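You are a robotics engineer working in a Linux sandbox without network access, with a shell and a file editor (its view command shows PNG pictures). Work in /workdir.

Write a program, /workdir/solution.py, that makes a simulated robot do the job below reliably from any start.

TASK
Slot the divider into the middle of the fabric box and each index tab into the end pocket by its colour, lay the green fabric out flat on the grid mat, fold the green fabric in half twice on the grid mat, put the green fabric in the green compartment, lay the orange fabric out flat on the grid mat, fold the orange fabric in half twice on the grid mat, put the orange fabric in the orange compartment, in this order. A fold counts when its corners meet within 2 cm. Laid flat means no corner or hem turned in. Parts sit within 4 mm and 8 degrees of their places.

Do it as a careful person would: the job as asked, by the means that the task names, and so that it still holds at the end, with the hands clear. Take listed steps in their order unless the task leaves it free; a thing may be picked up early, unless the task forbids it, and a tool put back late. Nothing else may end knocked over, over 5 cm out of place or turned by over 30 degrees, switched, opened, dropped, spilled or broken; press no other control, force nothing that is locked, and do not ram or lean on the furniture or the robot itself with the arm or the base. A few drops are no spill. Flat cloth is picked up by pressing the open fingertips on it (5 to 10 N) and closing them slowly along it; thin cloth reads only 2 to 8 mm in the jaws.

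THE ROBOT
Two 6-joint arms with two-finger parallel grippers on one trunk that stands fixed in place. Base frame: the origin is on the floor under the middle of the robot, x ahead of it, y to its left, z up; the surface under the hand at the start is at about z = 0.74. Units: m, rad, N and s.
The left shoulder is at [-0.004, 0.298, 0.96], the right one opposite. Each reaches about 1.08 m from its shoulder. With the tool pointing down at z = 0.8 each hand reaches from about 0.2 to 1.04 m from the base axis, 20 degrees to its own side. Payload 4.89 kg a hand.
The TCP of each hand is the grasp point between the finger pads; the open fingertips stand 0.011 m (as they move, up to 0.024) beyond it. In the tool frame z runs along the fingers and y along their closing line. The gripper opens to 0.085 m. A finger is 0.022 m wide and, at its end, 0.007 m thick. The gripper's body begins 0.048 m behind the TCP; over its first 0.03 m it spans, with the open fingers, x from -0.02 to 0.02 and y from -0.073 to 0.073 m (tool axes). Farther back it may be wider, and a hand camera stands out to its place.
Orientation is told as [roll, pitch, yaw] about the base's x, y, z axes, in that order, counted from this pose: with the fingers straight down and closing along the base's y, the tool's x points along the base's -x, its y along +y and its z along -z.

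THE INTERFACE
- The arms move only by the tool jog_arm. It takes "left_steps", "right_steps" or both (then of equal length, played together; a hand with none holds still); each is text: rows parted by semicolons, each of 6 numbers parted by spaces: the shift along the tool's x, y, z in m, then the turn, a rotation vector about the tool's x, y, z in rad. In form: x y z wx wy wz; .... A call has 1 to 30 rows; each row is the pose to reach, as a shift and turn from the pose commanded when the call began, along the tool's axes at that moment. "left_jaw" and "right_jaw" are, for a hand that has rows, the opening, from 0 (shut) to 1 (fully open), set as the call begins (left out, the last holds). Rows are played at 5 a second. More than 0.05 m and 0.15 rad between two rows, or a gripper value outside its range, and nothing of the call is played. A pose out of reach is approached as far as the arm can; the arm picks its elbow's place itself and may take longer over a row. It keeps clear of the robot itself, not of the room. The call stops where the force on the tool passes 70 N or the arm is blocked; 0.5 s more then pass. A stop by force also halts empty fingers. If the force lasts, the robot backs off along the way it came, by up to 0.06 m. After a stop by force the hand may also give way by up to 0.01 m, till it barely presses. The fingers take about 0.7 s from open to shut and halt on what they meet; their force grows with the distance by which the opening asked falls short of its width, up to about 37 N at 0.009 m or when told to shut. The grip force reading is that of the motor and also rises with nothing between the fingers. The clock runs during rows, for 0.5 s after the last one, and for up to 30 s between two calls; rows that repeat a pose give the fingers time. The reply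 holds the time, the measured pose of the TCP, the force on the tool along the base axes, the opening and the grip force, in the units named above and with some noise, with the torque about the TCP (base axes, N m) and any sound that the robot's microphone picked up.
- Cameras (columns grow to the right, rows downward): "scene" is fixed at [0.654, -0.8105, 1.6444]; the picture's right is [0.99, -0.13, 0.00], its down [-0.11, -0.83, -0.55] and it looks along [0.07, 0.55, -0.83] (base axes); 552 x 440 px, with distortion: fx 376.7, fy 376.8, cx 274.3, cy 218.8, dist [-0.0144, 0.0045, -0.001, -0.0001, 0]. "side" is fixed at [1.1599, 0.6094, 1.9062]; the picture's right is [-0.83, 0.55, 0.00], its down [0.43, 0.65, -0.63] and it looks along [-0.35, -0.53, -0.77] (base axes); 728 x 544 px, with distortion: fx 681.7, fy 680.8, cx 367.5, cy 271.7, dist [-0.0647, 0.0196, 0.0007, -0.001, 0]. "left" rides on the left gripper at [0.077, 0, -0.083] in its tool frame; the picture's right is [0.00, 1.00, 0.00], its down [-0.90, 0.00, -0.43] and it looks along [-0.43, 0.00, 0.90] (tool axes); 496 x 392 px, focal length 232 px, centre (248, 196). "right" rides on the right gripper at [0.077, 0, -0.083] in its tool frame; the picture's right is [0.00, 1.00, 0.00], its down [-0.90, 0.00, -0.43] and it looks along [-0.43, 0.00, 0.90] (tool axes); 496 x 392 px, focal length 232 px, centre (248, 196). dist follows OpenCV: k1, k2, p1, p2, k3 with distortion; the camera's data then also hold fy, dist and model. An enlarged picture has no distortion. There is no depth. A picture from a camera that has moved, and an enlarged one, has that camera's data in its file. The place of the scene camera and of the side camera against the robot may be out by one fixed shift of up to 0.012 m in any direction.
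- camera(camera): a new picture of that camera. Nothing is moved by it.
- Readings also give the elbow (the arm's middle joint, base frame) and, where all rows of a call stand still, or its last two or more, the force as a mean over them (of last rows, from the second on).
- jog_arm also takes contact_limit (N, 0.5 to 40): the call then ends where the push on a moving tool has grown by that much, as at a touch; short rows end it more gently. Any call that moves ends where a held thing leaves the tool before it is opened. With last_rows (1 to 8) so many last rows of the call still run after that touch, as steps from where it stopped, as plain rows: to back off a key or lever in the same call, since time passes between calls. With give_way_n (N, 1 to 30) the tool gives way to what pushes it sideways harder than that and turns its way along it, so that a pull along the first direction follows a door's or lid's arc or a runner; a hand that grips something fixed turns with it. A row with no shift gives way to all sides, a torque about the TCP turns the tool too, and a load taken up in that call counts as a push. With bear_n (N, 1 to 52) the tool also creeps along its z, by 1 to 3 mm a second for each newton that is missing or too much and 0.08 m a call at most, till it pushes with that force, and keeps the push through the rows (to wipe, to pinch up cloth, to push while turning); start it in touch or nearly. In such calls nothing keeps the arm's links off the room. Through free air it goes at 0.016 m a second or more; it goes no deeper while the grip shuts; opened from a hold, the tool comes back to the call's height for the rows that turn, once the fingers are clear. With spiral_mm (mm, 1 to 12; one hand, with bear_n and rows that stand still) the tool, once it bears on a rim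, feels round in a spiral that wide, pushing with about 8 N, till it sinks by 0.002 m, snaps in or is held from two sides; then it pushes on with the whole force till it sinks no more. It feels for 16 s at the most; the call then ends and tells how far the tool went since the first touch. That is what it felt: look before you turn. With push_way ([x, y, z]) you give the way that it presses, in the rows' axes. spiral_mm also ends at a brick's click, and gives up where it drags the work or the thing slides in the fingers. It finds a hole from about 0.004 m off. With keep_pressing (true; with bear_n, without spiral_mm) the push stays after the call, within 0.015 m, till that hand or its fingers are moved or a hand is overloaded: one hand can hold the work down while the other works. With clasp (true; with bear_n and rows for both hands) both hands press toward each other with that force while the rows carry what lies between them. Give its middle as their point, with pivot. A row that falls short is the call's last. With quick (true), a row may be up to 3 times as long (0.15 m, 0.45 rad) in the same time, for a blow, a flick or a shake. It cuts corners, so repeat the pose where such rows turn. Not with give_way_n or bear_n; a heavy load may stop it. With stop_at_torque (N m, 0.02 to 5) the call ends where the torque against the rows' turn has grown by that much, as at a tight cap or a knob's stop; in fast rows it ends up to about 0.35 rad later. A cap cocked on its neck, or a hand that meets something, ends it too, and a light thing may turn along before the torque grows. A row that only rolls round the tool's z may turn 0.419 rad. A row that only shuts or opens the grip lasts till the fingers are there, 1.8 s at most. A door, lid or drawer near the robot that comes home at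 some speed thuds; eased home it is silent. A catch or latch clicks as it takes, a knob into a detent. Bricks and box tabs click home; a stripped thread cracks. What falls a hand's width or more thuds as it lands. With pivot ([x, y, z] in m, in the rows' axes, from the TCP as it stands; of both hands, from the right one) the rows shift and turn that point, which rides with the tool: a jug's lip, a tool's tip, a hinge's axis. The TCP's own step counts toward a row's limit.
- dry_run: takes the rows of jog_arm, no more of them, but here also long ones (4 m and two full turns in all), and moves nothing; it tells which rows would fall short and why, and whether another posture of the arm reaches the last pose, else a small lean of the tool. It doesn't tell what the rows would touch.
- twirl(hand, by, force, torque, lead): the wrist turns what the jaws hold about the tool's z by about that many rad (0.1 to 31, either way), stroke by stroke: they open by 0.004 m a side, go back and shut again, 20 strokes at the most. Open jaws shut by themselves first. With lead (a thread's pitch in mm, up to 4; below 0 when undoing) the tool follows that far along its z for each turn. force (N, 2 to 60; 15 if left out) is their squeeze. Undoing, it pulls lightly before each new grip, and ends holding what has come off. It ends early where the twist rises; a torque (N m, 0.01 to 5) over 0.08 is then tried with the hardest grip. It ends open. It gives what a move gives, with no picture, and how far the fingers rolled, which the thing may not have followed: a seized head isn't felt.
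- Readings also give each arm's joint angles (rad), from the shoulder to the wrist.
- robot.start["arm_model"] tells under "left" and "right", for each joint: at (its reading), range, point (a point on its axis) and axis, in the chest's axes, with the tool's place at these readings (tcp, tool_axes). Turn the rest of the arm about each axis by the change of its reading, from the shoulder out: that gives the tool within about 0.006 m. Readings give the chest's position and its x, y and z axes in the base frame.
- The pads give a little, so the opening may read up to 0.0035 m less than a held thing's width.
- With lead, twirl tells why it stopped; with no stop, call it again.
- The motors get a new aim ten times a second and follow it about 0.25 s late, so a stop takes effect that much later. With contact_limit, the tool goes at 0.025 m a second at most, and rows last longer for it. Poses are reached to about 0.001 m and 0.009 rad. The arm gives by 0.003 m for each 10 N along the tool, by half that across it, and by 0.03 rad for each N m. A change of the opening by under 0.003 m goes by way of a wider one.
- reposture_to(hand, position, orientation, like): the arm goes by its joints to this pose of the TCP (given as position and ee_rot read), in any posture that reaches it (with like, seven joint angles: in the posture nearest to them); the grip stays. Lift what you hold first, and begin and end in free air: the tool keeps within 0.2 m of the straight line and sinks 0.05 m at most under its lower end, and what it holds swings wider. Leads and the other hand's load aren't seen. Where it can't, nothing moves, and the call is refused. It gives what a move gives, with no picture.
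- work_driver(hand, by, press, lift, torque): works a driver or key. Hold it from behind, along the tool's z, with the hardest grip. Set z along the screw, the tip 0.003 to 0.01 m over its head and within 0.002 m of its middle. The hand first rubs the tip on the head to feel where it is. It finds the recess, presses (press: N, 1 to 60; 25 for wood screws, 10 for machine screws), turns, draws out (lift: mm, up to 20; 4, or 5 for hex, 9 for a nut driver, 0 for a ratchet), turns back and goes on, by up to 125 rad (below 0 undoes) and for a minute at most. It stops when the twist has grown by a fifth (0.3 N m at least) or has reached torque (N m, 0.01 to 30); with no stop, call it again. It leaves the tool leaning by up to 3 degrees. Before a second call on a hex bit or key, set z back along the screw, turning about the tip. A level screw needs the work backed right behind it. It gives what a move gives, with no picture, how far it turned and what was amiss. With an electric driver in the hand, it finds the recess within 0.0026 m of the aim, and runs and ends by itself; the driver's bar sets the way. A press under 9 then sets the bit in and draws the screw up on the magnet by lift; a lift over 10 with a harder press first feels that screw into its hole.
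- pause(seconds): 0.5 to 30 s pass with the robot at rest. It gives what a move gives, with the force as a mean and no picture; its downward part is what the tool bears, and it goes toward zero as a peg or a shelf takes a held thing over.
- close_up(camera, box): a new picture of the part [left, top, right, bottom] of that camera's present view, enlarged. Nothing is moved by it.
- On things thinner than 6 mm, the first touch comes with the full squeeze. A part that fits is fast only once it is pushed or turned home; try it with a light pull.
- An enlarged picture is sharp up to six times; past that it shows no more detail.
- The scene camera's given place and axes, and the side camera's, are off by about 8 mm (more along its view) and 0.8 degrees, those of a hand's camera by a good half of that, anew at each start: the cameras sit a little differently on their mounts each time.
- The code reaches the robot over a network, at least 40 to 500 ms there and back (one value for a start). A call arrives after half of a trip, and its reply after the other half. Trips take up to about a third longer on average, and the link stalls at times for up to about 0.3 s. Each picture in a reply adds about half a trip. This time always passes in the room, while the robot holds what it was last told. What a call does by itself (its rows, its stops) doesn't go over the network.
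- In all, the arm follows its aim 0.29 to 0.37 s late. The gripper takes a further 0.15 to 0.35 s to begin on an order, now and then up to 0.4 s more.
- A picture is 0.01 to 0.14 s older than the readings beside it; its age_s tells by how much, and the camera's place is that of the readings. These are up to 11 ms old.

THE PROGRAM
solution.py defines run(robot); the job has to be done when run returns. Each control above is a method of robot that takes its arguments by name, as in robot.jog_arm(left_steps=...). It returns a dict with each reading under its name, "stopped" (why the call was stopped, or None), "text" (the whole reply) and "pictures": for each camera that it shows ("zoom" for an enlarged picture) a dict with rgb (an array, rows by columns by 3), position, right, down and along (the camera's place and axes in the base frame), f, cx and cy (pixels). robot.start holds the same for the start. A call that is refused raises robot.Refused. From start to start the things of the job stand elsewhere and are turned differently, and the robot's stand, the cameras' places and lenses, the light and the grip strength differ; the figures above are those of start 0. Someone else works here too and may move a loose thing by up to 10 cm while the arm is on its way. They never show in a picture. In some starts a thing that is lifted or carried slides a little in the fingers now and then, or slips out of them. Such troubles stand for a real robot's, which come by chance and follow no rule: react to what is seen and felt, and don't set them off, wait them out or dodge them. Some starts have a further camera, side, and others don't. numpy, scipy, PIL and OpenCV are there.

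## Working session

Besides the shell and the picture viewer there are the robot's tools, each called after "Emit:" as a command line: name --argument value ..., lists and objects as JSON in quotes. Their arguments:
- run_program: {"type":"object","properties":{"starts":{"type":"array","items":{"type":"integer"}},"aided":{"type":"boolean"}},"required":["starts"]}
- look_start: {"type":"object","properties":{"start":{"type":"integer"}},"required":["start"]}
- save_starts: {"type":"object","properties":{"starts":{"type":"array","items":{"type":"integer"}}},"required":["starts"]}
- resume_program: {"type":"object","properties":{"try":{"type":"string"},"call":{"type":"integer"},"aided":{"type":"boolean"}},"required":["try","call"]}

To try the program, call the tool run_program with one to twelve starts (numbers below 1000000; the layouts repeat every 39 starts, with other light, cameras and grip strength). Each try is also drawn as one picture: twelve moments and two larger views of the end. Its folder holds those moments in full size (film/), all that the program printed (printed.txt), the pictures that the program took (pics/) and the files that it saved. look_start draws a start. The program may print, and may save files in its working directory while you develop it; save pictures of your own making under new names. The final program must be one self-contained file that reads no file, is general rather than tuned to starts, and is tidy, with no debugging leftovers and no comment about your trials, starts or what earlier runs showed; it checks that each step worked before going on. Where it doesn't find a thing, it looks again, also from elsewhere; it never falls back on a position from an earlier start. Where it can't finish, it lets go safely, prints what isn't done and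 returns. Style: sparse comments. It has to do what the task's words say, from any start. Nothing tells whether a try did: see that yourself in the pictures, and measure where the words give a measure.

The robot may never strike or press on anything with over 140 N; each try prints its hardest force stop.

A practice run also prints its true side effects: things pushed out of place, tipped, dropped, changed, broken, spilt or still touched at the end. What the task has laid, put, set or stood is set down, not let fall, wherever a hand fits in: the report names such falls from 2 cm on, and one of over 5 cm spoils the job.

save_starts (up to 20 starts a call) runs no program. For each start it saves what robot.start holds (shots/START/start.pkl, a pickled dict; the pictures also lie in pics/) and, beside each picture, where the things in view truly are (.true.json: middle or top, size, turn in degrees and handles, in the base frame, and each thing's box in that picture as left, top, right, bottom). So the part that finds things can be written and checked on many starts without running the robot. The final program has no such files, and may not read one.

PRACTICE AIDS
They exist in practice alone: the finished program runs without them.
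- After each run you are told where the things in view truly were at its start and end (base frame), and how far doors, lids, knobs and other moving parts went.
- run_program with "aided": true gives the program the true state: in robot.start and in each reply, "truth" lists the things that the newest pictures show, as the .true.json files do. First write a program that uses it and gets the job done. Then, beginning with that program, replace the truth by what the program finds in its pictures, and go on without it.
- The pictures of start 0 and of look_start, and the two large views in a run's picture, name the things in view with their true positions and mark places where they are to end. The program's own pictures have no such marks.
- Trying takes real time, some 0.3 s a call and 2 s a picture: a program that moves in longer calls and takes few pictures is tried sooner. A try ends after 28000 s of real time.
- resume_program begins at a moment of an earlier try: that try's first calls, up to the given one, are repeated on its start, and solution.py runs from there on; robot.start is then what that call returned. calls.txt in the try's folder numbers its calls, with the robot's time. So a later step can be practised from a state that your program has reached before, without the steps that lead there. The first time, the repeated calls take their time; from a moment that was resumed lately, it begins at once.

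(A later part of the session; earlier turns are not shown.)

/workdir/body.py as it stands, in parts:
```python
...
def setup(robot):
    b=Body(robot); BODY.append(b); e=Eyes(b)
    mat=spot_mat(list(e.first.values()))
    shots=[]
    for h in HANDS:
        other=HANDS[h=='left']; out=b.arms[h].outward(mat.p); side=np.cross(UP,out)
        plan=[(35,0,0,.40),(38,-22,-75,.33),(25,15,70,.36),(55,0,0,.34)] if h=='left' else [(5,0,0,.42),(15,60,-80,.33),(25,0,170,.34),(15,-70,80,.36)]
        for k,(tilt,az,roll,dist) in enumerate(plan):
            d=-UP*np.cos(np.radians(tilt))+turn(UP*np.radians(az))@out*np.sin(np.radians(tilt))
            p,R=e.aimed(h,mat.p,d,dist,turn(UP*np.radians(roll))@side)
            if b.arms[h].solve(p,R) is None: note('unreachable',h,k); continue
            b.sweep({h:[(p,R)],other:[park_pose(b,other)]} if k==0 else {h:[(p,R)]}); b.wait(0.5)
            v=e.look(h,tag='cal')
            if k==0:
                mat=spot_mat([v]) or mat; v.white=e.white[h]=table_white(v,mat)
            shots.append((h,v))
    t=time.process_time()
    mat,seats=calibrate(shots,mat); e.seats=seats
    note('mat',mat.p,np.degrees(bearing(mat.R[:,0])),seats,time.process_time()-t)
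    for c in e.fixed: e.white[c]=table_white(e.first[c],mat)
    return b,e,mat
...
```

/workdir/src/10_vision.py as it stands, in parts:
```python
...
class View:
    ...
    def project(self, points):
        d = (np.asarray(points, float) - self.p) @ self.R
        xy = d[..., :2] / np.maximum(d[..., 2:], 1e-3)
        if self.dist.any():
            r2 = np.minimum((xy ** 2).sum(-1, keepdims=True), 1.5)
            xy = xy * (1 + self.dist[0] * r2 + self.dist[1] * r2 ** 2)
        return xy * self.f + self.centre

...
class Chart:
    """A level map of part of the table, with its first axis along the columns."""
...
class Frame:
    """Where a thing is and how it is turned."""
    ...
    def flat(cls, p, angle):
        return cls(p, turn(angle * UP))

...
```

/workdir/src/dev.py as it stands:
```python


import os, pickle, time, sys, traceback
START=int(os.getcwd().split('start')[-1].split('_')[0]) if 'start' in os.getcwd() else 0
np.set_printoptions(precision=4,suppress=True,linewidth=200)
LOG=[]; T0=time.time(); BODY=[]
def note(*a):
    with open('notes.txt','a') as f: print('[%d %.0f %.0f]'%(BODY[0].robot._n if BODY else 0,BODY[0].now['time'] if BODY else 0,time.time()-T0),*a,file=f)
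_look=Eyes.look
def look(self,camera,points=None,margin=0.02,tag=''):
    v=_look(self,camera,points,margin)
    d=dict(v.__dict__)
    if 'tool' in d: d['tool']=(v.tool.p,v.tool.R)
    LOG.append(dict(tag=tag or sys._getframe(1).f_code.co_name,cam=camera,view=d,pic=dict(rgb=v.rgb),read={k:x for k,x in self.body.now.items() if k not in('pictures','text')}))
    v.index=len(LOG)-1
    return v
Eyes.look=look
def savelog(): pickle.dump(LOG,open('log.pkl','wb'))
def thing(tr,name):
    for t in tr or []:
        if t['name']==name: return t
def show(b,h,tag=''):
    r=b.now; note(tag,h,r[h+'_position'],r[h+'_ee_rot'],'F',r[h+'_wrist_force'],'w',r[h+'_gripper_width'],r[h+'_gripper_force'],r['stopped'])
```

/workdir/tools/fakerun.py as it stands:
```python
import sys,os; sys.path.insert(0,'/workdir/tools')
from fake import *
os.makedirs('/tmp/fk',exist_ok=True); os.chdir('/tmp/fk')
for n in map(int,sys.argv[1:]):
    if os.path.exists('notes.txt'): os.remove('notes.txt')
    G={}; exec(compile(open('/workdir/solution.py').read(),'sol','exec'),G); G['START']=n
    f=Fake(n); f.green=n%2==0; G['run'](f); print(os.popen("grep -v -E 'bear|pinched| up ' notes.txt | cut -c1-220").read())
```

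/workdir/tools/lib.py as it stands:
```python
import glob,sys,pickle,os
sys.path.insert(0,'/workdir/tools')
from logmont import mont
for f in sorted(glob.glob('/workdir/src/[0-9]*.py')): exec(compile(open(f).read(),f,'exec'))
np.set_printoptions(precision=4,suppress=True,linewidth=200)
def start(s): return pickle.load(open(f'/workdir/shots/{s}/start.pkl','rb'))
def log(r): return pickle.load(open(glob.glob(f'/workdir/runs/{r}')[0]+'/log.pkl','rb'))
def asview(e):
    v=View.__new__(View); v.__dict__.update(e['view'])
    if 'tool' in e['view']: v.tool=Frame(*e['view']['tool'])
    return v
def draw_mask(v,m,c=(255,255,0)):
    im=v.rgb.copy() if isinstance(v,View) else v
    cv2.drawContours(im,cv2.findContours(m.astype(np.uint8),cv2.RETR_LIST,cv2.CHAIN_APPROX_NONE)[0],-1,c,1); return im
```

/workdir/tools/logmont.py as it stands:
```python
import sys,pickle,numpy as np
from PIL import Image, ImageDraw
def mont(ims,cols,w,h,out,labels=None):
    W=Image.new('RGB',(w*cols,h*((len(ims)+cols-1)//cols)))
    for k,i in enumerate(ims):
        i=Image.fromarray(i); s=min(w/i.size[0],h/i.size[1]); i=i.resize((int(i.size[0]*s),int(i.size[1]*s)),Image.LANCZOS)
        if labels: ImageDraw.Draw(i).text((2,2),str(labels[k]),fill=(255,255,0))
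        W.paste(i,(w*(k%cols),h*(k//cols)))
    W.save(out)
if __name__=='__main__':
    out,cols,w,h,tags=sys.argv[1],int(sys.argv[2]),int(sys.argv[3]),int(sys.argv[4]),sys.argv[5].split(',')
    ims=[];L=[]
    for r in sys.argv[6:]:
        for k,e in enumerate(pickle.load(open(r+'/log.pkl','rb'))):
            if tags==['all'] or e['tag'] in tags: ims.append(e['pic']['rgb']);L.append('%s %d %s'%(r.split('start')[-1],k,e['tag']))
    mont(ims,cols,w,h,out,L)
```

```bash
cd /workdir && sed -i 's/(25,0,170,.34)/(25,0,150,.34)/' body.py && cat src/[0-9]*.py src/dev.py body.py > solution.py && python3 tools/fakerun.py 0 1 4 2>&1 | tail -40
```

```text
[25 37 2] mat [ 0.725  -0.226   0.7401] -9.029354344934289 {'left': array([ 0.    ,  0.0001, -0.    ,  0.0001, -0.0002,  0.0002]), 'right': array([ 0.0001,  0.0001, -0.    ,  0.0002, -0.0003,  0.0006])} 1.103959655000000
[34 58 3] tip [-0.032  0.079  0.002] [-0.0859 -0.9963  0.    ]
[40 69 3] diag left [np.float64(0.7516486656846345), np.float64(-0.08340825993748693), np.float64(1.0258527387273504)] [np.float64(3.0436469771327745e-06), np.float64(-0.20000074684059754), np.float64(-0.1575897684232160
[40 69 3] diag right [np.float64(0.7022265411387972), np.float64(-0.3691941979211845), np.float64(1.024550544088695)] [np.float64(-1.8706467724838305e-07), np.float64(1.0073849214808916e-06), np.float64(-0.15759262611723
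[44 75 4] tri left [np.float64(0.6046668437823683), np.float64(-0.06005110420478851), np.float64(0.7790585054127227)] [np.float64(3.0436469771188968e-06), np.float64(-0.20000074684059754), np.float64(-0.15758976842321604
[44 75 4] tri right [np.float64(0.563965329840797), np.float64(-0.34722310749774404), np.float64(0.77955103317325)] [np.float64(-1.8706467724838305e-07), np.float64(1.0073849214808916e-06), np.float64(-0.1575926261172302
[48 79 4] apex [0.047 0.001 0.002] [-0.9894  0.1454  0.    ] 0.012754
[54 93 4] sheet left [np.float64(0.5735747122627033), np.float64(-0.09561303397108117), np.float64(1.044548804687218)] [np.float64(-2.470535811427421e-06), np.float64(1.1576499314713828e-06), np.float64(-0.94299434093007
[54 93 4] sheet right [np.float64(0.5406120219430022), np.float64(-0.30300943197869484), np.float64(1.0445471287166979)] [np.float64(-3.803093715282202e-06), np.float64(3.0263146244546846e-06), np.float64(0.6278062559897
[61 102 5] flat 0.012754 ((210.00001525878906, 260.0), (113.1370849609375, 113.1370849609375), 45.0)

[25 37 2] mat [ 0.725 -0.226  0.74 ] -8.98673005389561 {'left': array([-0.0002,  0.    ,  0.    ,  0.0001,  0.0004,  0.    ]), 'right': array([ 0.0001, -0.    ,  0.    , -0.    , -0.0001, -0.0003])} 1.2509553550000003
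[34 61 3] tip [-0.03   0.079  0.002] [-0.0672 -0.9977  0.    ]
[40 71 3] diag left [np.float64(0.7515512406916225), np.float64(-0.08339380751753223), np.float64(1.0257534913325854)] [np.float64(-4.250006581427157e-06), np.float64(-0.19999992276605427), np.float64(-0.1568468615271552
[40 71 3] diag right [np.float64(0.7023498724868189), np.float64(-0.3692184731528679), np.float64(1.0244524623171536)] [np.float64(2.856176065102467e-06), np.float64(7.837446236447221e-07), np.float64(-0.1568481132877774
[44 77 4] tri left [np.float64(0.6045629958949019), np.float64(-0.060149141778415474), np.float64(0.7789618612242983)] [np.float64(-4.250006581427157e-06), np.float64(-0.19999992276605427), np.float64(-0.1568468615271552
[44 77 4] tri right [np.float64(0.5640723622838222), np.float64(-0.3473495744479311), np.float64(0.7794546565470417)] [np.float64(2.856176065116345e-06), np.float64(7.837446236447221e-07), np.float64(-0.15684811328777748
[48 82 4] apex [ 0.049 -0.     0.002] [-0.9599  0.2803  0.    ] 0.012644
[54 95 4] sheet left [np.float64(0.573488072776025), np.float64(-0.09573074403934734), np.float64(1.044450480441207)] [np.float64(4.777518580745266e-08), np.float64(-2.4463481751446636e-07), np.float64(-0.942241954460062
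[54 95 4] sheet right [np.float64(0.5406827556299028), np.float64(-0.30316063876688787), np.float64(1.0444494049962025)] [np.float64(-4.666493640947955e-07), np.float64(-2.1692639000647773e-06), np.float64(0.628547507068
[61 105 5] flat 0.012645 ((210.0000457763672, 260.0000305175781), (113.1370849609375, 113.1370849609375), 45.0)

[25 37 2] mat [ 0.725 -0.226  0.74 ] -9.004262256421702 {'left': array([-0.0001,  0.    ,  0.    ,  0.0002,  0.0001,  0.0001]), 'right': array([ 0.    ,  0.    ,  0.    ,  0.    , -0.    ,  0.0001])} 1.213032762000001
[34 58 3] tip [-0.031  0.079  0.002] [-0.1151 -0.9934  0.    ]
[40 69 3] diag left [np.float64(0.7516006439280726), np.float64(-0.08339297329268452), np.float64(1.0257533541093249)] [np.float64(4.029497272600713e-06), np.float64(-0.19999537983074922), np.float64(-0.15715872054527463
[40 69 3] diag right [np.float64(0.702314145464218), np.float64(-0.3692059796840698), np.float64(1.0244607342092649)] [np.float64(-2.173893302356844e-06), np.float64(3.3567595296712938e-06), np.float64(-0.157152539089882
[44 75 4] tri left [np.float64(0.5950362114431309), np.float64(-0.058592159448364635), np.float64(0.7746657863975644)] [np.float64(4.91017520271031e-06), np.float64(-0.6363253798265682), np.float64(-0.15716083786823956)]
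[44 75 4] tri right [np.float64(0.553812755313966), np.float64(-0.3456751160060685), np.float64(0.7771598233889905)] [np.float64(-2.398619526430834e-06), np.float64(-0.4363266432393682), np.float64(-0.15715152539449606)]
[48 79 4] apex [0.049 0.001 0.002] [-0.9487  0.3162  0.    ] 0.012722
[54 92 4] sheet left [np.float64(0.5735332994967551), np.float64(-0.09568489319181876), np.float64(1.0444573125455583)] [np.float64(-1.7455240352570733e-06), np.float64(5.972732781689416e-07), np.float64(-0.9425571909833
[54 92 4] sheet right [np.float64(0.5406626474627598), np.float64(-0.30309203589315903), np.float64(1.0444562365305863)] [np.float64(3.3732257275764788e-06), np.float64(2.1238208407492465e-06), np.float64(0.6282417078554
[61 102 5] flat 0.012723 ((210.00001525878906, 260.0), (113.1370849609375, 113.13707733154297), 45.0)
```

View /workdir/start0/pics/000_side.png

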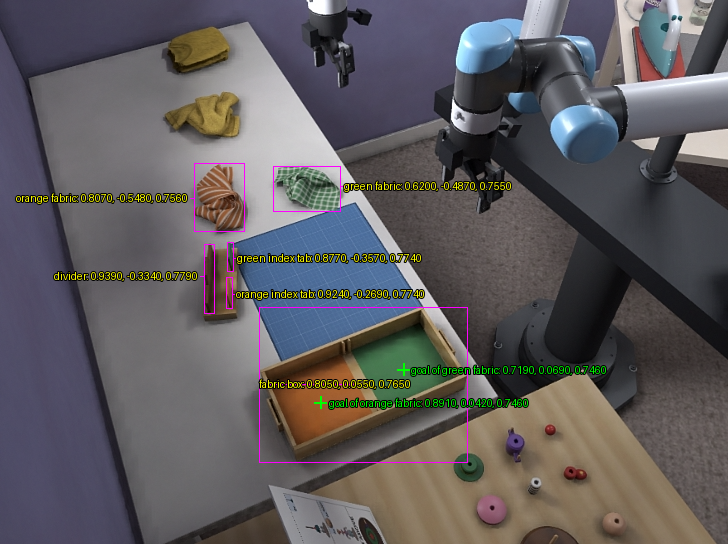

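Emit:
run_program --starts '[0,1,2,3,4,5,6,7]' --aided true

```text
start 0: the program ran to its end; ended at 134 s after 61 calls; force stops 0; side effects: none; picture: runs/006_start0/film.png
truly, at the start (base frame, m): divider middle [0.939, -0.334, 0.779], turned -118.0 degrees; green index tab middle [0.877, -0.357, 0.774], turned -118.0 degrees; orange index tab middle [0.924, -0.269, 0.774], turned -118.0 degrees; green fabric middle [0.62, -0.487, 0.755]; grid mat top [0.725, -0.226, 0.74], turned -99.0 degrees; green compartment top [0.719, 0.069, 0.746], turned -99.0 degrees; orange fabric middle [0.807, -0.548, 0.756]; orange compartment top [0.891, 0.042, 0.746], turned -99.0 degrees; fabric box middle [0.805, 0.055, 0.765], turned -99.0 degrees
truly, at the end (base frame, m): divider middle [0.939, -0.334, 0.779], turned -118.0 degrees; green index tab middle [0.877, -0.357, 0.774], turned -118.0 degrees; orange index tab middle [0.924, -0.269, 0.774], turned -118.0 degrees; green fabric middle [0.753, -0.226, 0.741]; grid mat top [0.725, -0.226, 0.74], turned -99.0 degrees; green compartment top [0.719, 0.069, 0.746], turned -99.0 degrees; orange fabric middle [0.807, -0.548, 0.756]; orange compartment top [0.891, 0.042, 0.746], turned -99.0 degrees; divider block middle [0.92, -0.323, 0.75], turned -118.0 degrees; hat bobble middle [0.576, 0.332, 0.749], turned -99.0 degrees; doll bodice middle [0.655, 0.319, 0.758], turned -119.0 degrees; doll hat middle [0.743, 0.3, 0.748], turned -99.0 degrees; fabric box middle [0.805, 0.055, 0.765], turned -99.0 degrees; doll shoe middle [0.596, 0.419, 0.747], turned -129.0 degrees; striped doll stocking middle [0.677, 0.397, 0.758], turned -99.0 degrees

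start 1: the program ran to its end; ended at 108 s after 62 calls; force stops 0; side effects: none; picture: runs/006_start1/film.png
truly, at the start (base frame, m): divider middle [0.97, -0.267, 0.779], turned -123.0 degrees; green index tab middle [0.906, -0.285, 0.774], turned -123.0 degrees; orange index tab middle [0.96, -0.201, 0.774], turned -123.0 degrees; green fabric middle [0.62, -0.487, 0.755]; grid mat top [0.725, -0.226, 0.74], turned -99.0 degrees; green compartment top [0.719, 0.069, 0.746], turned -99.0 degrees; orange fabric middle [0.807, -0.548, 0.756]; orange compartment top [0.891, 0.042, 0.746], turned -99.0 degrees; fabric box middle [0.805, 0.055, 0.765], turned -99.0 degrees; doll bodice middle [0.655, 0.319, 0.758], turned -119.0 degrees; hat bobble middle [0.576, 0.332, 0.749], turned -99.0 degrees; doll hat middle [0.743, 0.3, 0.748], turned -99.0 degrees
truly, at the end (base frame, m): divider middle [0.97, -0.267, 0.779], turned -123.0 degrees; green index tab middle [0.906, -0.285, 0.774], turned -123.0 degrees; orange index tab middle [0.96, -0.201, 0.774], turned -123.0 degrees; green fabric middle [0.62, -0.487, 0.755]; grid mat top [0.725, -0.226, 0.74], turned -99.0 degrees; green compartment top [0.719, 0.069, 0.746], turned -99.0 degrees; orange fabric middle [0.778, -0.289, 0.743]; orange compartment top [0.891, 0.042, 0.746], turned -99.0 degrees; hat bobble middle [0.576, 0.332, 0.749], turned -99.0 degrees; divider block middle [0.951, -0.255, 0.75], turned -123.0 degrees; doll bodice middle [0.655, 0.319, 0.758], turned -119.0 degrees; doll hat middle [0.743, 0.3, 0.748], turned -99.0 degrees; fabric box middle [0.805, 0.055, 0.765], turned -99.0 degrees; doll shoe middle [0.596, 0.419, 0.747], turned -129.0 degrees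; striped doll stocking middle [0.677, 0.397, 0.758], turned -99.0 degrees

start 2: the program ran to its end; ended at 116 s after 65 calls; force stops 0; side effects: none; picture: runs/006_start2/film.png
truly, at the start (base frame, m): divider middle [1.008, -0.23, 0.779], turned -125.0 degrees; green index tab middle [0.943, -0.245, 0.774], turned -125.0 degrees; orange index tab middle [1.001, -0.164, 0.774], turned -125.0 degrees; green fabric middle [0.621, -0.487, 0.755]; grid mat top [0.725, -0.226, 0.74], turned -99.0 degrees; green compartment top [0.719, 0.069, 0.746], turned -99.0 degrees; orange fabric middle [0.807, -0.548, 0.756]; orange compartment top [0.891, 0.042, 0.746], turned -99.0 degrees; fabric box middle [0.805, 0.055, 0.765], turned -99.0 degrees; yellow doll t-shirt middle [0.694, -0.855, 0.761]; doll bodice middle [0.655, 0.319, 0.758], turned -119.0 degrees
truly, at the end (base frame, m): divider middle [1.008, -0.23, 0.779], turned -125.0 degrees; green index tab middle [0.943, -0.245, 0.774], turned -125.0 degrees; orange index tab middle [1.001, -0.164, 0.774], turned -125.0 degrees; green fabric middle [0.77, -0.202, 0.743]; grid mat top [0.725, -0.226, 0.74], turned -99.0 degrees; green compartment top [0.719, 0.069, 0.746], turned -99.0 degrees; orange fabric middle [0.807, -0.548, 0.756]; orange compartment top [0.891, 0.042, 0.746], turned -99.0 degrees; hat bobble middle [0.576, 0.332, 0.749], turned -99.0 degrees; doll bodice middle [0.655, 0.319, 0.758], turned -119.0 degrees; divider block middle [0.99, -0.217, 0.75], turned -125.0 degrees; doll hat middle [0.743, 0.3, 0.748], turned -99.0 degrees; fabric box middle [0.805, 0.055, 0.765], turned -99.0 degrees; doll shoe middle [0.596, 0.419, 0.747], turned -129.0 degrees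; striped doll stocking middle [0.677, 0.397, 0.758], turned -99.0 degrees

start 3: the program ran to its end; ended at 122 s after 66 calls; force stops 0; side effects: none; picture: runs/006_start3/film.png
truly, at the start (base frame, m): divider middle [1.013, -0.217, 0.779], turned -123.0 degrees; green index tab middle [0.949, -0.235, 0.774], turned -123.0 degrees; orange index tab middle [1.003, -0.151, 0.774], turned -123.0 degrees; green fabric middle [0.621, -0.487, 0.755]; grid mat top [0.725, -0.226, 0.74], turned -99.0 degrees; green compartment top [0.719, 0.069, 0.746], turned -99.0 degrees; orange fabric middle [0.807, -0.548, 0.756]; orange compartment top [0.891, 0.042, 0.746], turned -99.0 degrees; fabric box middle [0.805, 0.055, 0.765], turned -99.0 degrees; doll bodice middle [0.655, 0.319, 0.758], turned -119.0 degrees; doll hat middle [0.743, 0.3, 0.748], turned -99.0 degrees; hat bobble middle [0.576, 0.332, 0.749], turned -99.0 degrees; striped doll stocking middle [0.677, 0.397, 0.758], turned -99.0 degrees; doll flounce middle [0.761, 0.383, 0.747], turned -99.0 degrees; doll shoe middle [0.596, 0.419, 0.747], turned -129.0 degrees
truly, at the end (base frame, m): divider middle [1.013, -0.217, 0.779], turned -123.0 degrees; green index tab middle [0.949, -0.235, 0.774], turned -123.0 degrees; orange index tab middle [1.003, -0.151, 0.774], turned -123.0 degrees; green fabric middle [0.621, -0.487, 0.755]; grid mat top [0.725, -0.226, 0.74], turned -99.0 degrees; green compartment top [0.719, 0.069, 0.746], turned -99.0 degrees; orange fabric middle [0.78, -0.28, 0.743]; orange compartment top [0.891, 0.042, 0.746], turned -99.0 degrees; hat bobble middle [0.576, 0.332, 0.749], turned -99.0 degrees; doll bodice middle [0.655, 0.319,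 0.758], turned -119.0 degrees; divider block middle [0.995, -0.205, 0.75], turned -123.0 degrees; doll hat middle [0.743, 0.3, 0.748], turned -99.0 degrees; fabric box middle [0.805, 0.055, 0.765], turned -99.0 degrees; doll shoe middle [0.596, 0.419, 0.747], turned -129.0 degrees; striped doll stocking middle [0.677, 0.397, 0.758], turned -99.0 degrees

start 4: the program ran to its end; ended at 136 s after 61 calls; force stops 0; side effects: none; picture: runs/006_start4/film.png
truly, at the start (base frame, m): divider middle [0.938, -0.302, 0.779], turned -98.0 degrees; green index tab middle [0.887, -0.345, 0.774], turned -98.0 degrees; orange index tab middle [0.901, -0.246, 0.774], turned -98.0 degrees; green fabric middle [0.621, -0.487, 0.755]; grid mat top [0.725, -0.226, 0.74], turned -99.0 degrees; green compartment top [0.719, 0.069, 0.746], turned -99.0 degrees; orange fabric middle [0.807, -0.548, 0.756]; orange compartment top [0.891, 0.042, 0.746], turned -99.0 degrees; fabric box middle [0.805, 0.055, 0.765], turned -99.0 degrees; doll bodice middle [0.655, 0.319, 0.758], turned -119.0 degrees; hat bobble middle [0.576, 0.332, 0.749], turned -99.0 degrees; doll hat middle [0.743, 0.3, 0.748], turned -99.0 degrees
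truly, at the end (base frame, m): divider middle [0.938, -0.302, 0.779], turned -98.0 degrees; green index tab middle [0.887, -0.345, 0.774], turned -98.0 degrees; orange index tab middle [0.901, -0.246, 0.774], turned -98.0 degrees; green fabric middle [0.73, -0.247, 0.741]; grid mat top [0.725, -0.226, 0.74], turned -99.0 degrees; green compartment top [0.719, 0.069, 0.746], turned -99.0 degrees; orange fabric middle [0.807, -0.548, 0.756]; orange compartment top [0.891, 0.042, 0.746], turned -99.0 degrees; divider block middle [0.916, -0.299, 0.75], turned -98.0 degrees; hat bobble middle [0.576, 0.332, 0.749], turned -99.0 degrees; doll bodice middle [0.655, 0.319, 0.758], turned -119.0 degrees; doll hat middle [0.743, 0.3, 0.748], turned -99.0 degrees; fabric box middle [0.805, 0.055, 0.765], turned -99.0 degrees; doll shoe middle [0.596, 0.419, 0.747], turned -129.0 degrees; striped doll stocking middle [0.677, 0.397, 0.758], turned -99.0 degrees

start 5: the program ran to its end; ended at 113 s after 62 calls; force stops 0; side effects: none; picture: runs/006_start5/film.png
truly, at the start (base frame, m): divider middle [0.961, -0.268, 0.779], turned -131.0 degrees; green index tab middle [0.895, -0.277, 0.774], turned -131.0 degrees; orange index tab middle [0.961, -0.201, 0.774], turned -131.0 degrees; green fabric middle [0.621, -0.487, 0.755]; grid mat top [0.725, -0.226, 0.74], turned -99.0 degrees; green compartment top [0.719, 0.069, 0.746], turned -99.0 degrees; orange fabric middle [0.807, -0.548, 0.756]; orange compartment top [0.891, 0.042, 0.746], turned -99.0 degrees; fabric box middle [0.805, 0.055, 0.765], turned -99.0 degrees
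truly, at the end (base frame, m): divider middle [0.961, -0.268, 0.779], turned -131.0 degrees; green index tab middle [0.895, -0.277, 0.774], turned -131.0 degrees; orange index tab middle [0.961, -0.201, 0.774], turned -131.0 degrees; green fabric middle [0.621, -0.487, 0.755]; grid mat top [0.725, -0.226, 0.74], turned -99.0 degrees; green compartment top [0.719, 0.069, 0.746], turned -99.0 degrees; orange fabric middle [0.749, -0.24, 0.742]; orange compartment top [0.891, 0.042, 0.746], turned -99.0 degrees; divider block middle [0.945, -0.254, 0.75], turned -131.0 degrees; hat bobble middle [0.576, 0.332, 0.749], turned -99.0 degrees; doll bodice middle [0.655, 0.319, 0.758], turned -119.0 degrees; doll hat middle [0.743, 0.3, 0.748], turned -99.0 degrees; fabric box middle [0.805, 0.055, 0.765], turned -99.0 degrees; doll shoe middle [0.596, 0.419, 0.747], turned -129.0 degrees; striped doll stocking middle [0.677, 0.397, 0.758], turned -99.0 degrees

start 6: the program ran to its end; ended at 121 s after 65 calls; force stops 0; side effects: none; picture: runs/006_start6/film.png
truly, at the start (base frame, m): divider middle [0.964, -0.304, 0.779], turned -101.0 degrees; green index tab middle [0.912, -0.344, 0.774], turned -101.0 degrees; orange index tab middle [0.93, -0.246, 0.774], turned -101.0 degrees; green fabric middle [0.621, -0.487, 0.755]; grid mat top [0.725, -0.226, 0.74], turned -99.0 degrees; green compartment top [0.719, 0.069, 0.746], turned -99.0 degrees; orange fabric middle [0.807, -0.548, 0.756]; orange compartment top [0.891, 0.042, 0.746], turned -99.0 degrees; fabric box middle [0.805, 0.055, 0.765], turned -99.0 degrees
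truly, at the end (base frame, m): divider middle [0.964, -0.304, 0.779], turned -101.0 degrees; green index tab middle [0.912, -0.344, 0.774], turned -101.0 degrees; orange index tab middle [0.93, -0.246, 0.774], turned -101.0 degrees; green fabric middle [0.763, -0.226, 0.746]; grid mat top [0.725, -0.226, 0.74], turned -99.0 degrees; green compartment top [0.719, 0.069, 0.746], turned -99.0 degrees; orange fabric middle [0.807, -0.548, 0.756]; orange compartment top [0.891, 0.042, 0.746], turned -99.0 degrees; divider block middle [0.942, -0.299, 0.75], turned -101.0 degrees; hat bobble middle [0.576, 0.332, 0.749], turned -99.0 degrees; doll bodice middle [0.655, 0.319, 0.758], turned -119.0 degrees; doll hat middle [0.743, 0.3, 0.748], turned -99.0 degrees; fabric box middle [0.805, 0.055, 0.765], turned -99.0 degrees; doll shoe middle [0.596, 0.419, 0.747], turned -129.0 degrees; striped doll stocking middle [0.677, 0.397, 0.758], turned -99.0 degrees

start 7: the program ran to its end; ended at 127 s after 66 calls; force stops 0; side effects: none; picture: runs/006_start7/film.png
truly, at the start (base frame, m): divider middle [0.964, -0.301, 0.779], turned -93.0 degrees; green index tab middle [0.918, -0.349, 0.774], turned -93.0 degrees; orange index tab middle [0.922, -0.249, 0.774], turned -93.0 degrees; green fabric middle [0.621, -0.487, 0.755]; grid mat top [0.725, -0.226, 0.74], turned -99.0 degrees; green compartment top [0.719, 0.069, 0.746], turned -99.0 degrees; orange fabric middle [0.807, -0.548, 0.756]; orange compartment top [0.891, 0.042, 0.746], turned -99.0 degrees; fabric box middle [0.805, 0.055, 0.765], turned -99.0 degrees; doll bodice middle [0.655, 0.319, 0.758], turned -119.0 degrees; hat bobble middle [0.576, 0.332, 0.749], turned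 -99.0 degrees
truly, at the end (base frame, m): divider middle [0.964, -0.301, 0.779], turned -93.0 degrees; green index tab middle [0.918, -0.349, 0.774], turned -93.0 degrees; orange index tab middle [0.922, -0.249, 0.774], turned -93.0 degrees; green fabric middle [0.621, -0.487, 0.755]; grid mat top [0.725, -0.226, 0.74], turned -99.0 degrees; green compartment top [0.719, 0.069, 0.746], turned -99.0 degrees; orange fabric middle [0.785, -0.281, 0.744]; orange compartment top [0.891, 0.042, 0.746], turned -99.0 degrees; divider block middle [0.942, -0.3, 0.75], turned -93.0 degrees; hat bobble middle [0.576, 0.332, 0.749], turned -99.0 degrees; doll bodice middle [0.655, 0.319, 0.758], turned -119.0 degrees; fabric box middle [0.805, 0.055, 0.765], turned -99.0 degrees; doll hat middle [0.743, 0.3, 0.748], turned -99.0 degrees; doll shoe middle [0.596, 0.419, 0.747], turned -129.0 degrees; striped doll stocking middle [0.677, 0.397, 0.758], turned -99.0 degrees
```

```bash
cd /workdir && for s in 0 1 2 3 4 5 6 7; do echo == $s; grep -v -E 'bear|pinched' runs/006_start$s/notes.txt | sed -E 's/\[[-0-9., ]+\] \[[-0-9., ]+\] F//' | cut -c1-260; done; python3 tools/logmont.py view/a.png 4 400 316 triangle,flat runs/006_start[0-7]
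```

```text
== 0
[26 47 70] mat [ 0.7261 -0.2258  0.7415] -9.35353956639634 {'left': array([ 0.0006, -0.0008,  0.0011, -0.003 , -0.0024,  0.0138]), 'right': array([-0.001 ,  0.0017, -0.0035, -0.0021, -0.0009,  0.0122])} 0.532314832
[31 60 102] up right  [-0.2, -0.5, -0.1] w 0.0019 36.8 None
[35 74 169] tip [-0.025  0.021  0.002] [-0.2222 -0.975   0.    ]
[40 85 212] up left  [-0.3, -0.3, 0.3] w 0.0016 36.4 None
[41 89 234] diag left  [-0.3, -1.0, 0.8] w 0.0016 37.2 None
[41 89 234] diag right  [0.2, 0.0, 0.5] w 0.0019 37.4 None
[45 96 282] tri left  [-1.2, -0.4, -0.1] w 0.0016 37.2 None
[45 96 282] tri right  [-0.4, 1.6, 0.4] w 0.0019 37.0 None
[49 103 317] apex [0.027 0.005 0.002] [-0.9722  0.2343  0.    ] 0.036536
[54 114 370] up right  [-0.6, 1.1, 0.4] w 0.0017 37.1 None
[55 119 393] sheet left  [-0.5, -2.3, -0.1] w 0.0016 36.7 None
[55 119 393] sheet right  [2.0, 2.9, 0.0] w 0.0017 37.0 None
[62 133 440] flat 0.057011 ((264.9322204589844, 265.026123046875), (246.3144989013672, 247.78421020507812), 87.36756134033203)
== 1
[26 37 56] mat [ 0.7244 -0.2252  0.7406] -8.61625738711277 {'left': array([-0.0026,  0.0025,  0.0013,  0.0052,  0.0045, -0.0047]), 'right': array([-0.003 ,  0.0001, -0.0032, -0.0023,  0.0014, -0.0067])} 0.6186373629999999
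[31 48 102] up right  [-0.3, 0.7, -0.4] w 0.0015 37.4 None
[36 62 180] tip [-0.016  0.069  0.002] [-0.2716 -0.9624  0.    ]
[41 71 214] up left  [-0.1, 0.0, -0.8] w 0.0012 37.8 None
[42 73 224] diag left  [0.1, 0.3, -0.3] w 0.0012 37.8 None
[42 73 224] diag right  [-0.1, 1.0, -0.2] w 0.0015 37.9 None
[46 79 259] tri left  [0.6, -0.3, -0.3] w 0.0012 38.0 None
[46 79 259] tri right  [-0.2, 0.3, -0.6] w 0.0015 37.5 None
[50 84 293] apex [0.008 0.004 0.002] [-0.9514 -0.3079  0.    ] 0.029342
[55 92 353] up right  [0.5, 0.4, 0.1] w 0.0023 37.6 None
[56 97 388] sheet left  [-0.5, -3.8, 0.4] w 0.0012 37.8 None
[56 97 388] sheet right  [0.1, 2.1, 0.0] w 0.0023 38.0 None
[63 108 434] flat 0.029469 ((314.5855407714844, 193.41595458984375), (326.51580810546875, 151.3058319091797), 48.970458984375)
== 2
[26 39 62] mat [ 0.7254 -0.227   0.738 ] -9.015469409728752 {'left': array([-0.0025, -0.0016,  0.004 ,  0.0014,  0.0054, -0.0008]), 'right': array([-0.0033, -0.0038,  0.0008, -0.0068, -0.0005,  0.0032])} 0.5431743210000002
[31 49 90] up right  [-0.2, 1.6, 0.3] w 0.0016 28.9 None
[40 65 165] lowest 0.31800000000000017 [ 0.6693 -0.265   0.9981]
[43 73 194] air left  [-0.5, -0.1, -0.6] w 0.0013 28.7 None
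[45 78 236] diag left  [0.4, 0.3, -0.8] w 0.0013 28.7 None
[45 78 236] diag right  [0.4, 0.4, -0.5] w 0.0016 29.1 None
[49 84 286] tri left  [-0.2, 0.1, 0.4] w 0.0013 29.0 None
[49 84 286] tri right  [-0.4, 0.2, -0.7] w 0.0016 28.9 None
[53 89 313] apex [0.014 0.023 0.002] [-0.9983  0.0579  0.    ] 0.032489
[58 99 358] up right  [-0.4, 0.8, 0.1] w 0.0017 29.1 None
[59 103 383] sheet left  [-3.7, -17.2, 0.3] w 0.0016 28.9 None
[59 103 383] sheet right  [3.5, 18.8, 0.1] w 0.0017 28.7 None
[66 116 431] flat 0.053991 ((279.7176513671875, 289.72943115234375), (246.43301391601562, 239.2742919921875), 77.47119140625)
== 3
[26 40 58] mat [ 0.7256 -0.2249  0.7426] -9.241855540673242 {'left': array([ 0.0039,  0.0016, -0.0092,  0.0046, -0.0013,  0.0003]), 'right': array([-0.0002, -0.0008, -0.0168, -0.004 ,  0.0049, -0.001 ])} 0.6210332260000002
[31 51 96] up right  [-0.4, -0.3, -0.3] w 0.0016 31.2 None
[41 69 186] lowest 0.3260000000000002 [ 0.6402 -0.1978  0.9954]
[44 79 223] air left  [0.1, 0.4, 0.3] w 0.0022 4.5 None
[46 84 258] diag left  [-0.3, 0.4, 0.5] w 0.0022 4.2 None
[46 84 258] diag right  [-0.5, 0.2, -0.2] w 0.0016 31.0 None
[50 89 308] tri left  [0.3, -0.3, 0.0] w 0.0022 4.4 None
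[50 89 308] tri right  [-0.6, -0.1, 0.5] w 0.0016 30.1 None
[54 94 342] apex [-0.003  0.018  0.002] [-0.9981  0.0618  0.    ] 0.026676
[59 104 397] up right  [-0.7, 0.8, 0.1] w 0.0022 31.1 None
[60 108 421] sheet left  [-2.0, -10.8, -0.2] w 0.0029 7.8 None
[60 108 421] sheet right  [1.8, 9.1, 0.3] w 0.0022 30.7 None
[67 122 469] flat 0.027533 ((313.090576171875, 203.25424194335938), (325.1917724609375, 152.6773223876953), 43.476531982421875)
== 4
[26 49 67] mat [ 0.7254 -0.226   0.7399] -9.125886949758707 {'left': array([ 0.0046, -0.0021, -0.0034, -0.0043,  0.0014, -0.0078]), 'right': array([ 0.0011, -0.0058, -0.0063,  0.0056,  0.0043,  0.0049])} 0.530294606
[31 62 111] up right  [0.7, -0.2, -0.1] w 0.0019 21.7 None
[35 76 182] tip [-0.039  0.031  0.002] [-0.1486 -0.9889  0.    ]
[40 87 224] up left  [0.9, -0.9, -0.1] w 0.0019 21.6 None
[41 91 244] diag left  [-0.3, 0.5, 0.8] w 0.0019 21.7 None
[41 91 244] diag right  [-0.7, 1.0, 0.6] w 0.0019 21.1 None
[45 99 308] tri left  [0.0, -1.1, 0.5] w 0.0013 22.0 None
[45 99 308] tri right  [0.2, 0.5, 0.2] w 0.0019 22.1 None
[49 105 347] apex [ 0.025 -0.003  0.002] [-0.9894  0.1453  0.    ] 0.034273
[54 117 399] up right  [-1.3, 1.5, -0.4] w 0.0018 21.4 None
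[55 122 420] sheet left  [0.7, 0.0, 1.2] w 0.0013 22.1 None
[55 122 420] sheet right  [-0.4, -1.1, -0.7] w 0.0018 21.6 None
[62 135 463] flat 0.058989 ((247.86485290527344, 239.49810791015625), (248.6204376220703, 250.8086700439453), 3.869184732437134)
== 5
[26 40 62] mat [ 0.7242 -0.2248  0.7406] -8.44425445940953 {'left': array([-0.0017, -0.0012, -0.0032, -0.0028,  0.0065, -0.0061]), 'right': array([-0.0053, -0.0002,  0.0026, -0.001 , -0.0009, -0.0094])} 0.6327391800000002
[31 52 89] up right  [-0.4, -0.5, 0.0] w 0.0016 37.6 None
[36 66 164] tip [-0.027  0.068  0.002] [-0.1489 -0.9889  0.    ]
[41 75 196] up left  [-1.5, 0.0, 0.1] w 0.0015 37.7 None
[42 78 209] diag left  [0.5, -0.7, -0.3] w 0.0015 37.7 None
[42 78 209] diag right  [0.4, 0.7, -0.7] w 0.0016 37.6 None
[46 83 247] tri left  [0.4, 0.3, 0.7] w 0.0015 38.1 None
[46 83 247] tri right  [-0.7, 0.0, -1.0] w 0.0016 38.0 None
[50 88 280] apex [ 0.011 -0.01   0.002] [-0.7743  0.6328  0.    ] 0.03081
[55 97 325] up right  [-1.4, 2.3, -0.3] w 0.0016 37.5 None
[56 102 350] sheet left  [-1.4, -8.4, -0.1] w 0.0015 38.0 None
[56 102 350] sheet right  [1.6, 8.5, 0.6] w 0.0016 38.0 None
[63 113 391] flat 0.056218 ((270.6900634765625, 250.38504028320312), (252.47427368164062, 249.2996826171875), 3.2939646244049072)
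== 6
[26 40 55] mat [ 0.7242 -0.2251  0.7401] -8.176038256459746 {'left': array([-0.0087,  0.0013, -0.0064, -0.0035,  0.016 , -0.003 ]), 'right': array([-0.0012,  0.0026, -0.0034, -0.0024,  0.005 , -0.0073])} 0.5194152210000003
[31 51 97] up right  [0.9, 0.7, 0.2] w 0.0018 40.8 None
[40 67 176] lowest 0.31400000000000017 [ 0.6756 -0.2595  1.0045]
[43 77 215] air left  [0.0, -0.2, 0.0] w 0.0019 12.5 None
[45 82 251] diag left  [-0.2, -0.4, -0.3] w 0.0019 13.0 None
[45 82 251] diag right  [-0.1, 0.7, -0.6] w 0.0018 41.0 None
[49 88 307] tri left  [-0.5, -0.2, -0.1] w 0.0019 12.2 None
[49 88 307] tri right  [-0.4, 0.0, -0.6] w 0.0018 40.3 None
[53 94 339] apex [0.013 0.017 0.002] [-0.991   0.1338  0.    ] 0.030309
[58 104 386] up right  [-0.1, -0.4, 1.0] w 0.0017 40.4 None
[59 108 410] sheet left  [-1.7, -10.0, -0.5] w 0.0019 13.2 None
[59 108 410] sheet right  [2.3, 10.3, -0.3] w 0.0017 40.9 None
[66 121 458] flat 0.042106 ((264.5576171875, 263.107177734375), (222.76466369628906, 240.66845703125), 86.84205627441406)
== 7
[26 43 66] mat [ 0.7252 -0.2261  0.7383] -8.908874617251875 {'left': array([ 0.0017,  0.0013,  0.0051, -0.0021,  0.0146, -0.0035]), 'right': array([-0.0012, -0.0033,  0.0009,  0.0021, -0.0068, -0.0013])} 0.654090182
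[31 55 95] up right  [0.2, 0.7, -1.0] w 0.0018 31.5 None
[41 73 183] lowest 0.3220000000000002 [ 0.6358 -0.2076  0.9931]
[44 82 219] air left  [0.0, 0.9, 0.0] w 0.0018 31.0 None
[46 87 266] diag left  [-0.3, 0.0, 0.2] w 0.0018 31.6 None
[46 87 266] diag right  [0.4, 0.1, -0.8] w 0.0018 31.7 None
[50 94 315] tri left  [0.8, -0.6, 0.3] w 0.0018 31.6 None
[50 94 315] tri right  [0.5, -0.2, -0.7] w 0.0018 32.1 None
[54 99 343] apex [-0.014  0.023  0.002] [-0.9985 -0.0556  0.    ] 0.027744
[59 110 391] up right  [0.3, 0.5, 0.3] w 0.0021 31.5 None
[60 114 418] sheet left  [-4.6, -27.5, -1.0] w 0.0019 30.9 None
[60 114 418] sheet right  [4.4, 27.3, 1.3] w 0.0021 32.0 None
[67 127 463] flat 0.027702 ((319.2328186035156, 206.0142822265625), (325.26544189453125, 154.74081420898438), 43.93415832519531)
```

View /workdir/view/a.png

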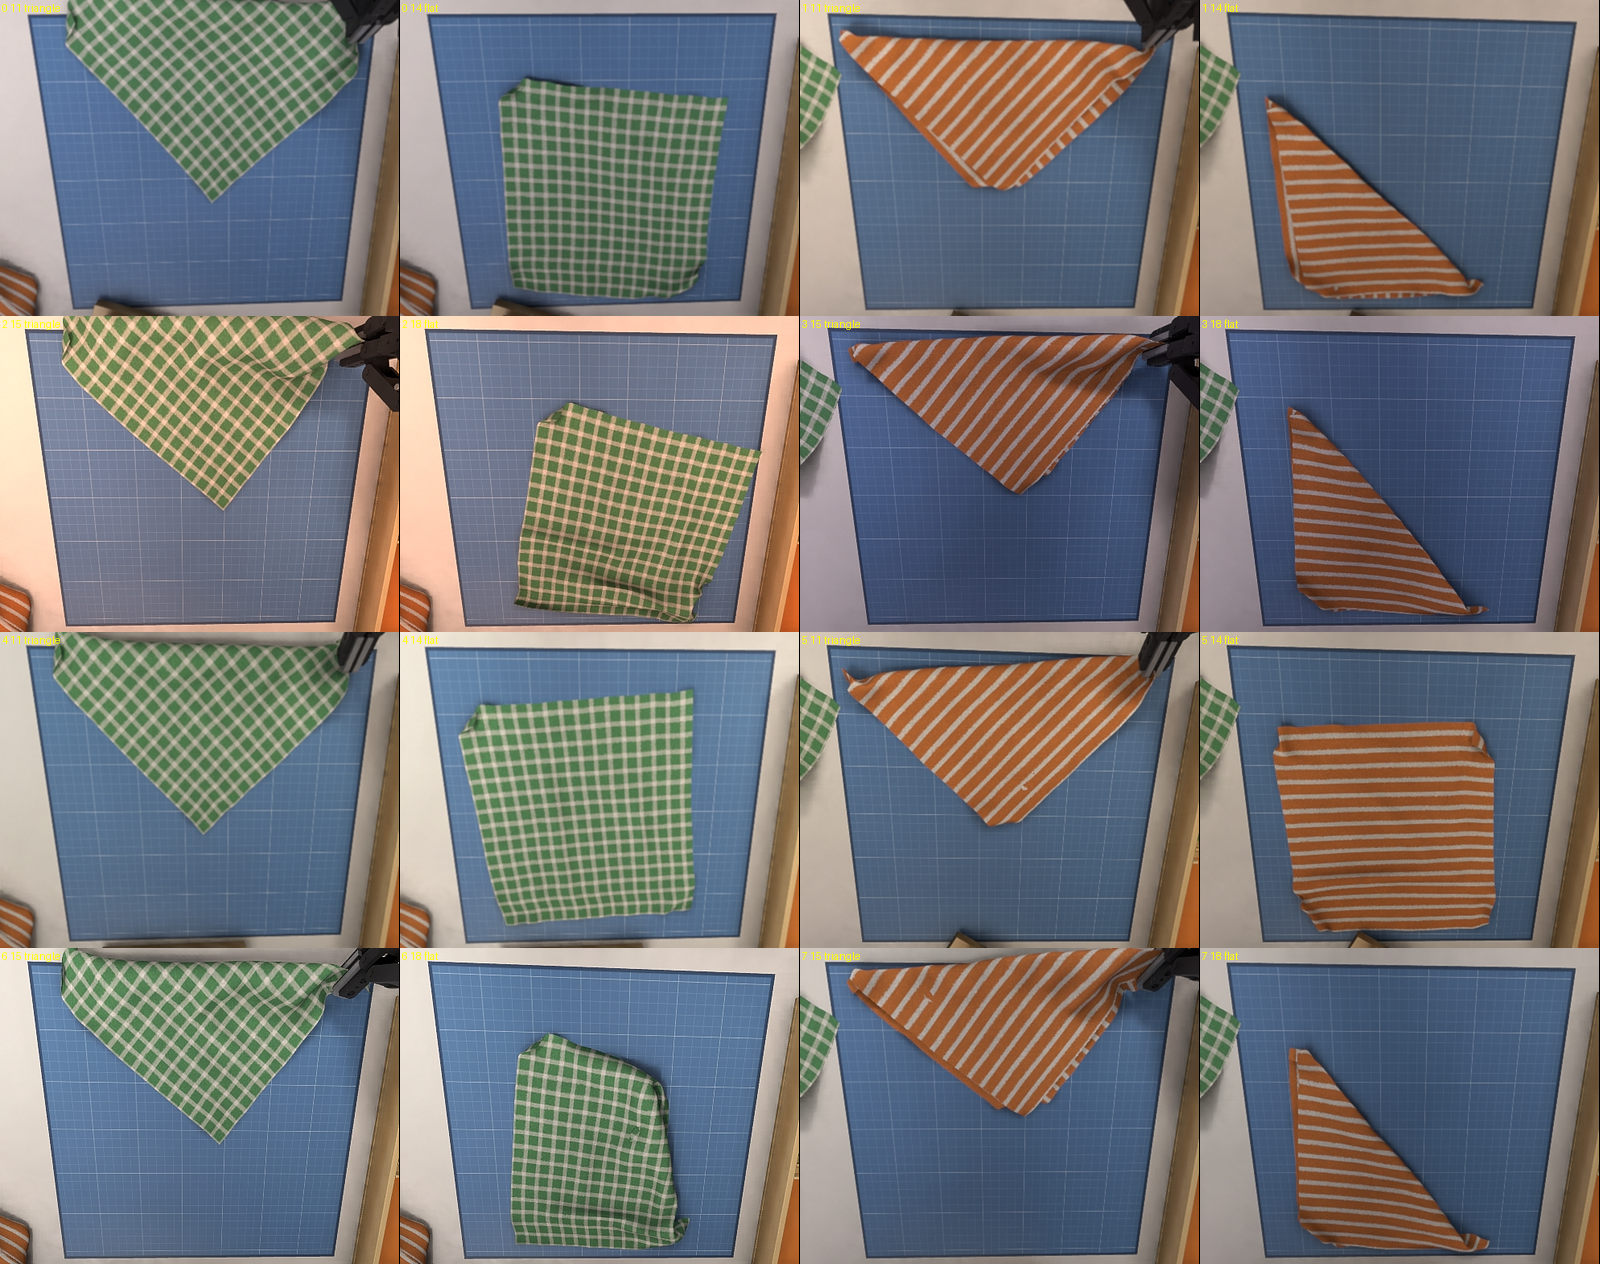

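```bash
cd /workdir && cat > /tmp/z.py <<'E'
import sys; sys.path.insert(0,'/workdir/tools')
from lib import *
ims=[];L=[]
for s in (0,4,5,2):
    lg=log(f'006_start{s}')
    for e in lg:
        if e['tag'] in('triangle','flat'):
            v=asview(e); M=Frame.flat([.725,-.226,.742],np.radians(-9))
            ch=Chart(M.p,(0.2,0.2),0.0007,np.radians(-9))
            px=v.project(ch.points).astype(np.float32)
            ims.append(cv2.remap(v.rgb,px,None,cv2.INTER_CUBIC)[::-1].copy()); L.append(f"{s} {e['tag']}")
mont(ims,4,480,480,'view/a.png',L)
E
python3 /tmp/z.py; python3 tools/logmont.py view/b.png 6 320 260 trail,diag,sheet runs/006_start[0145]
```

```text
(no output)
```

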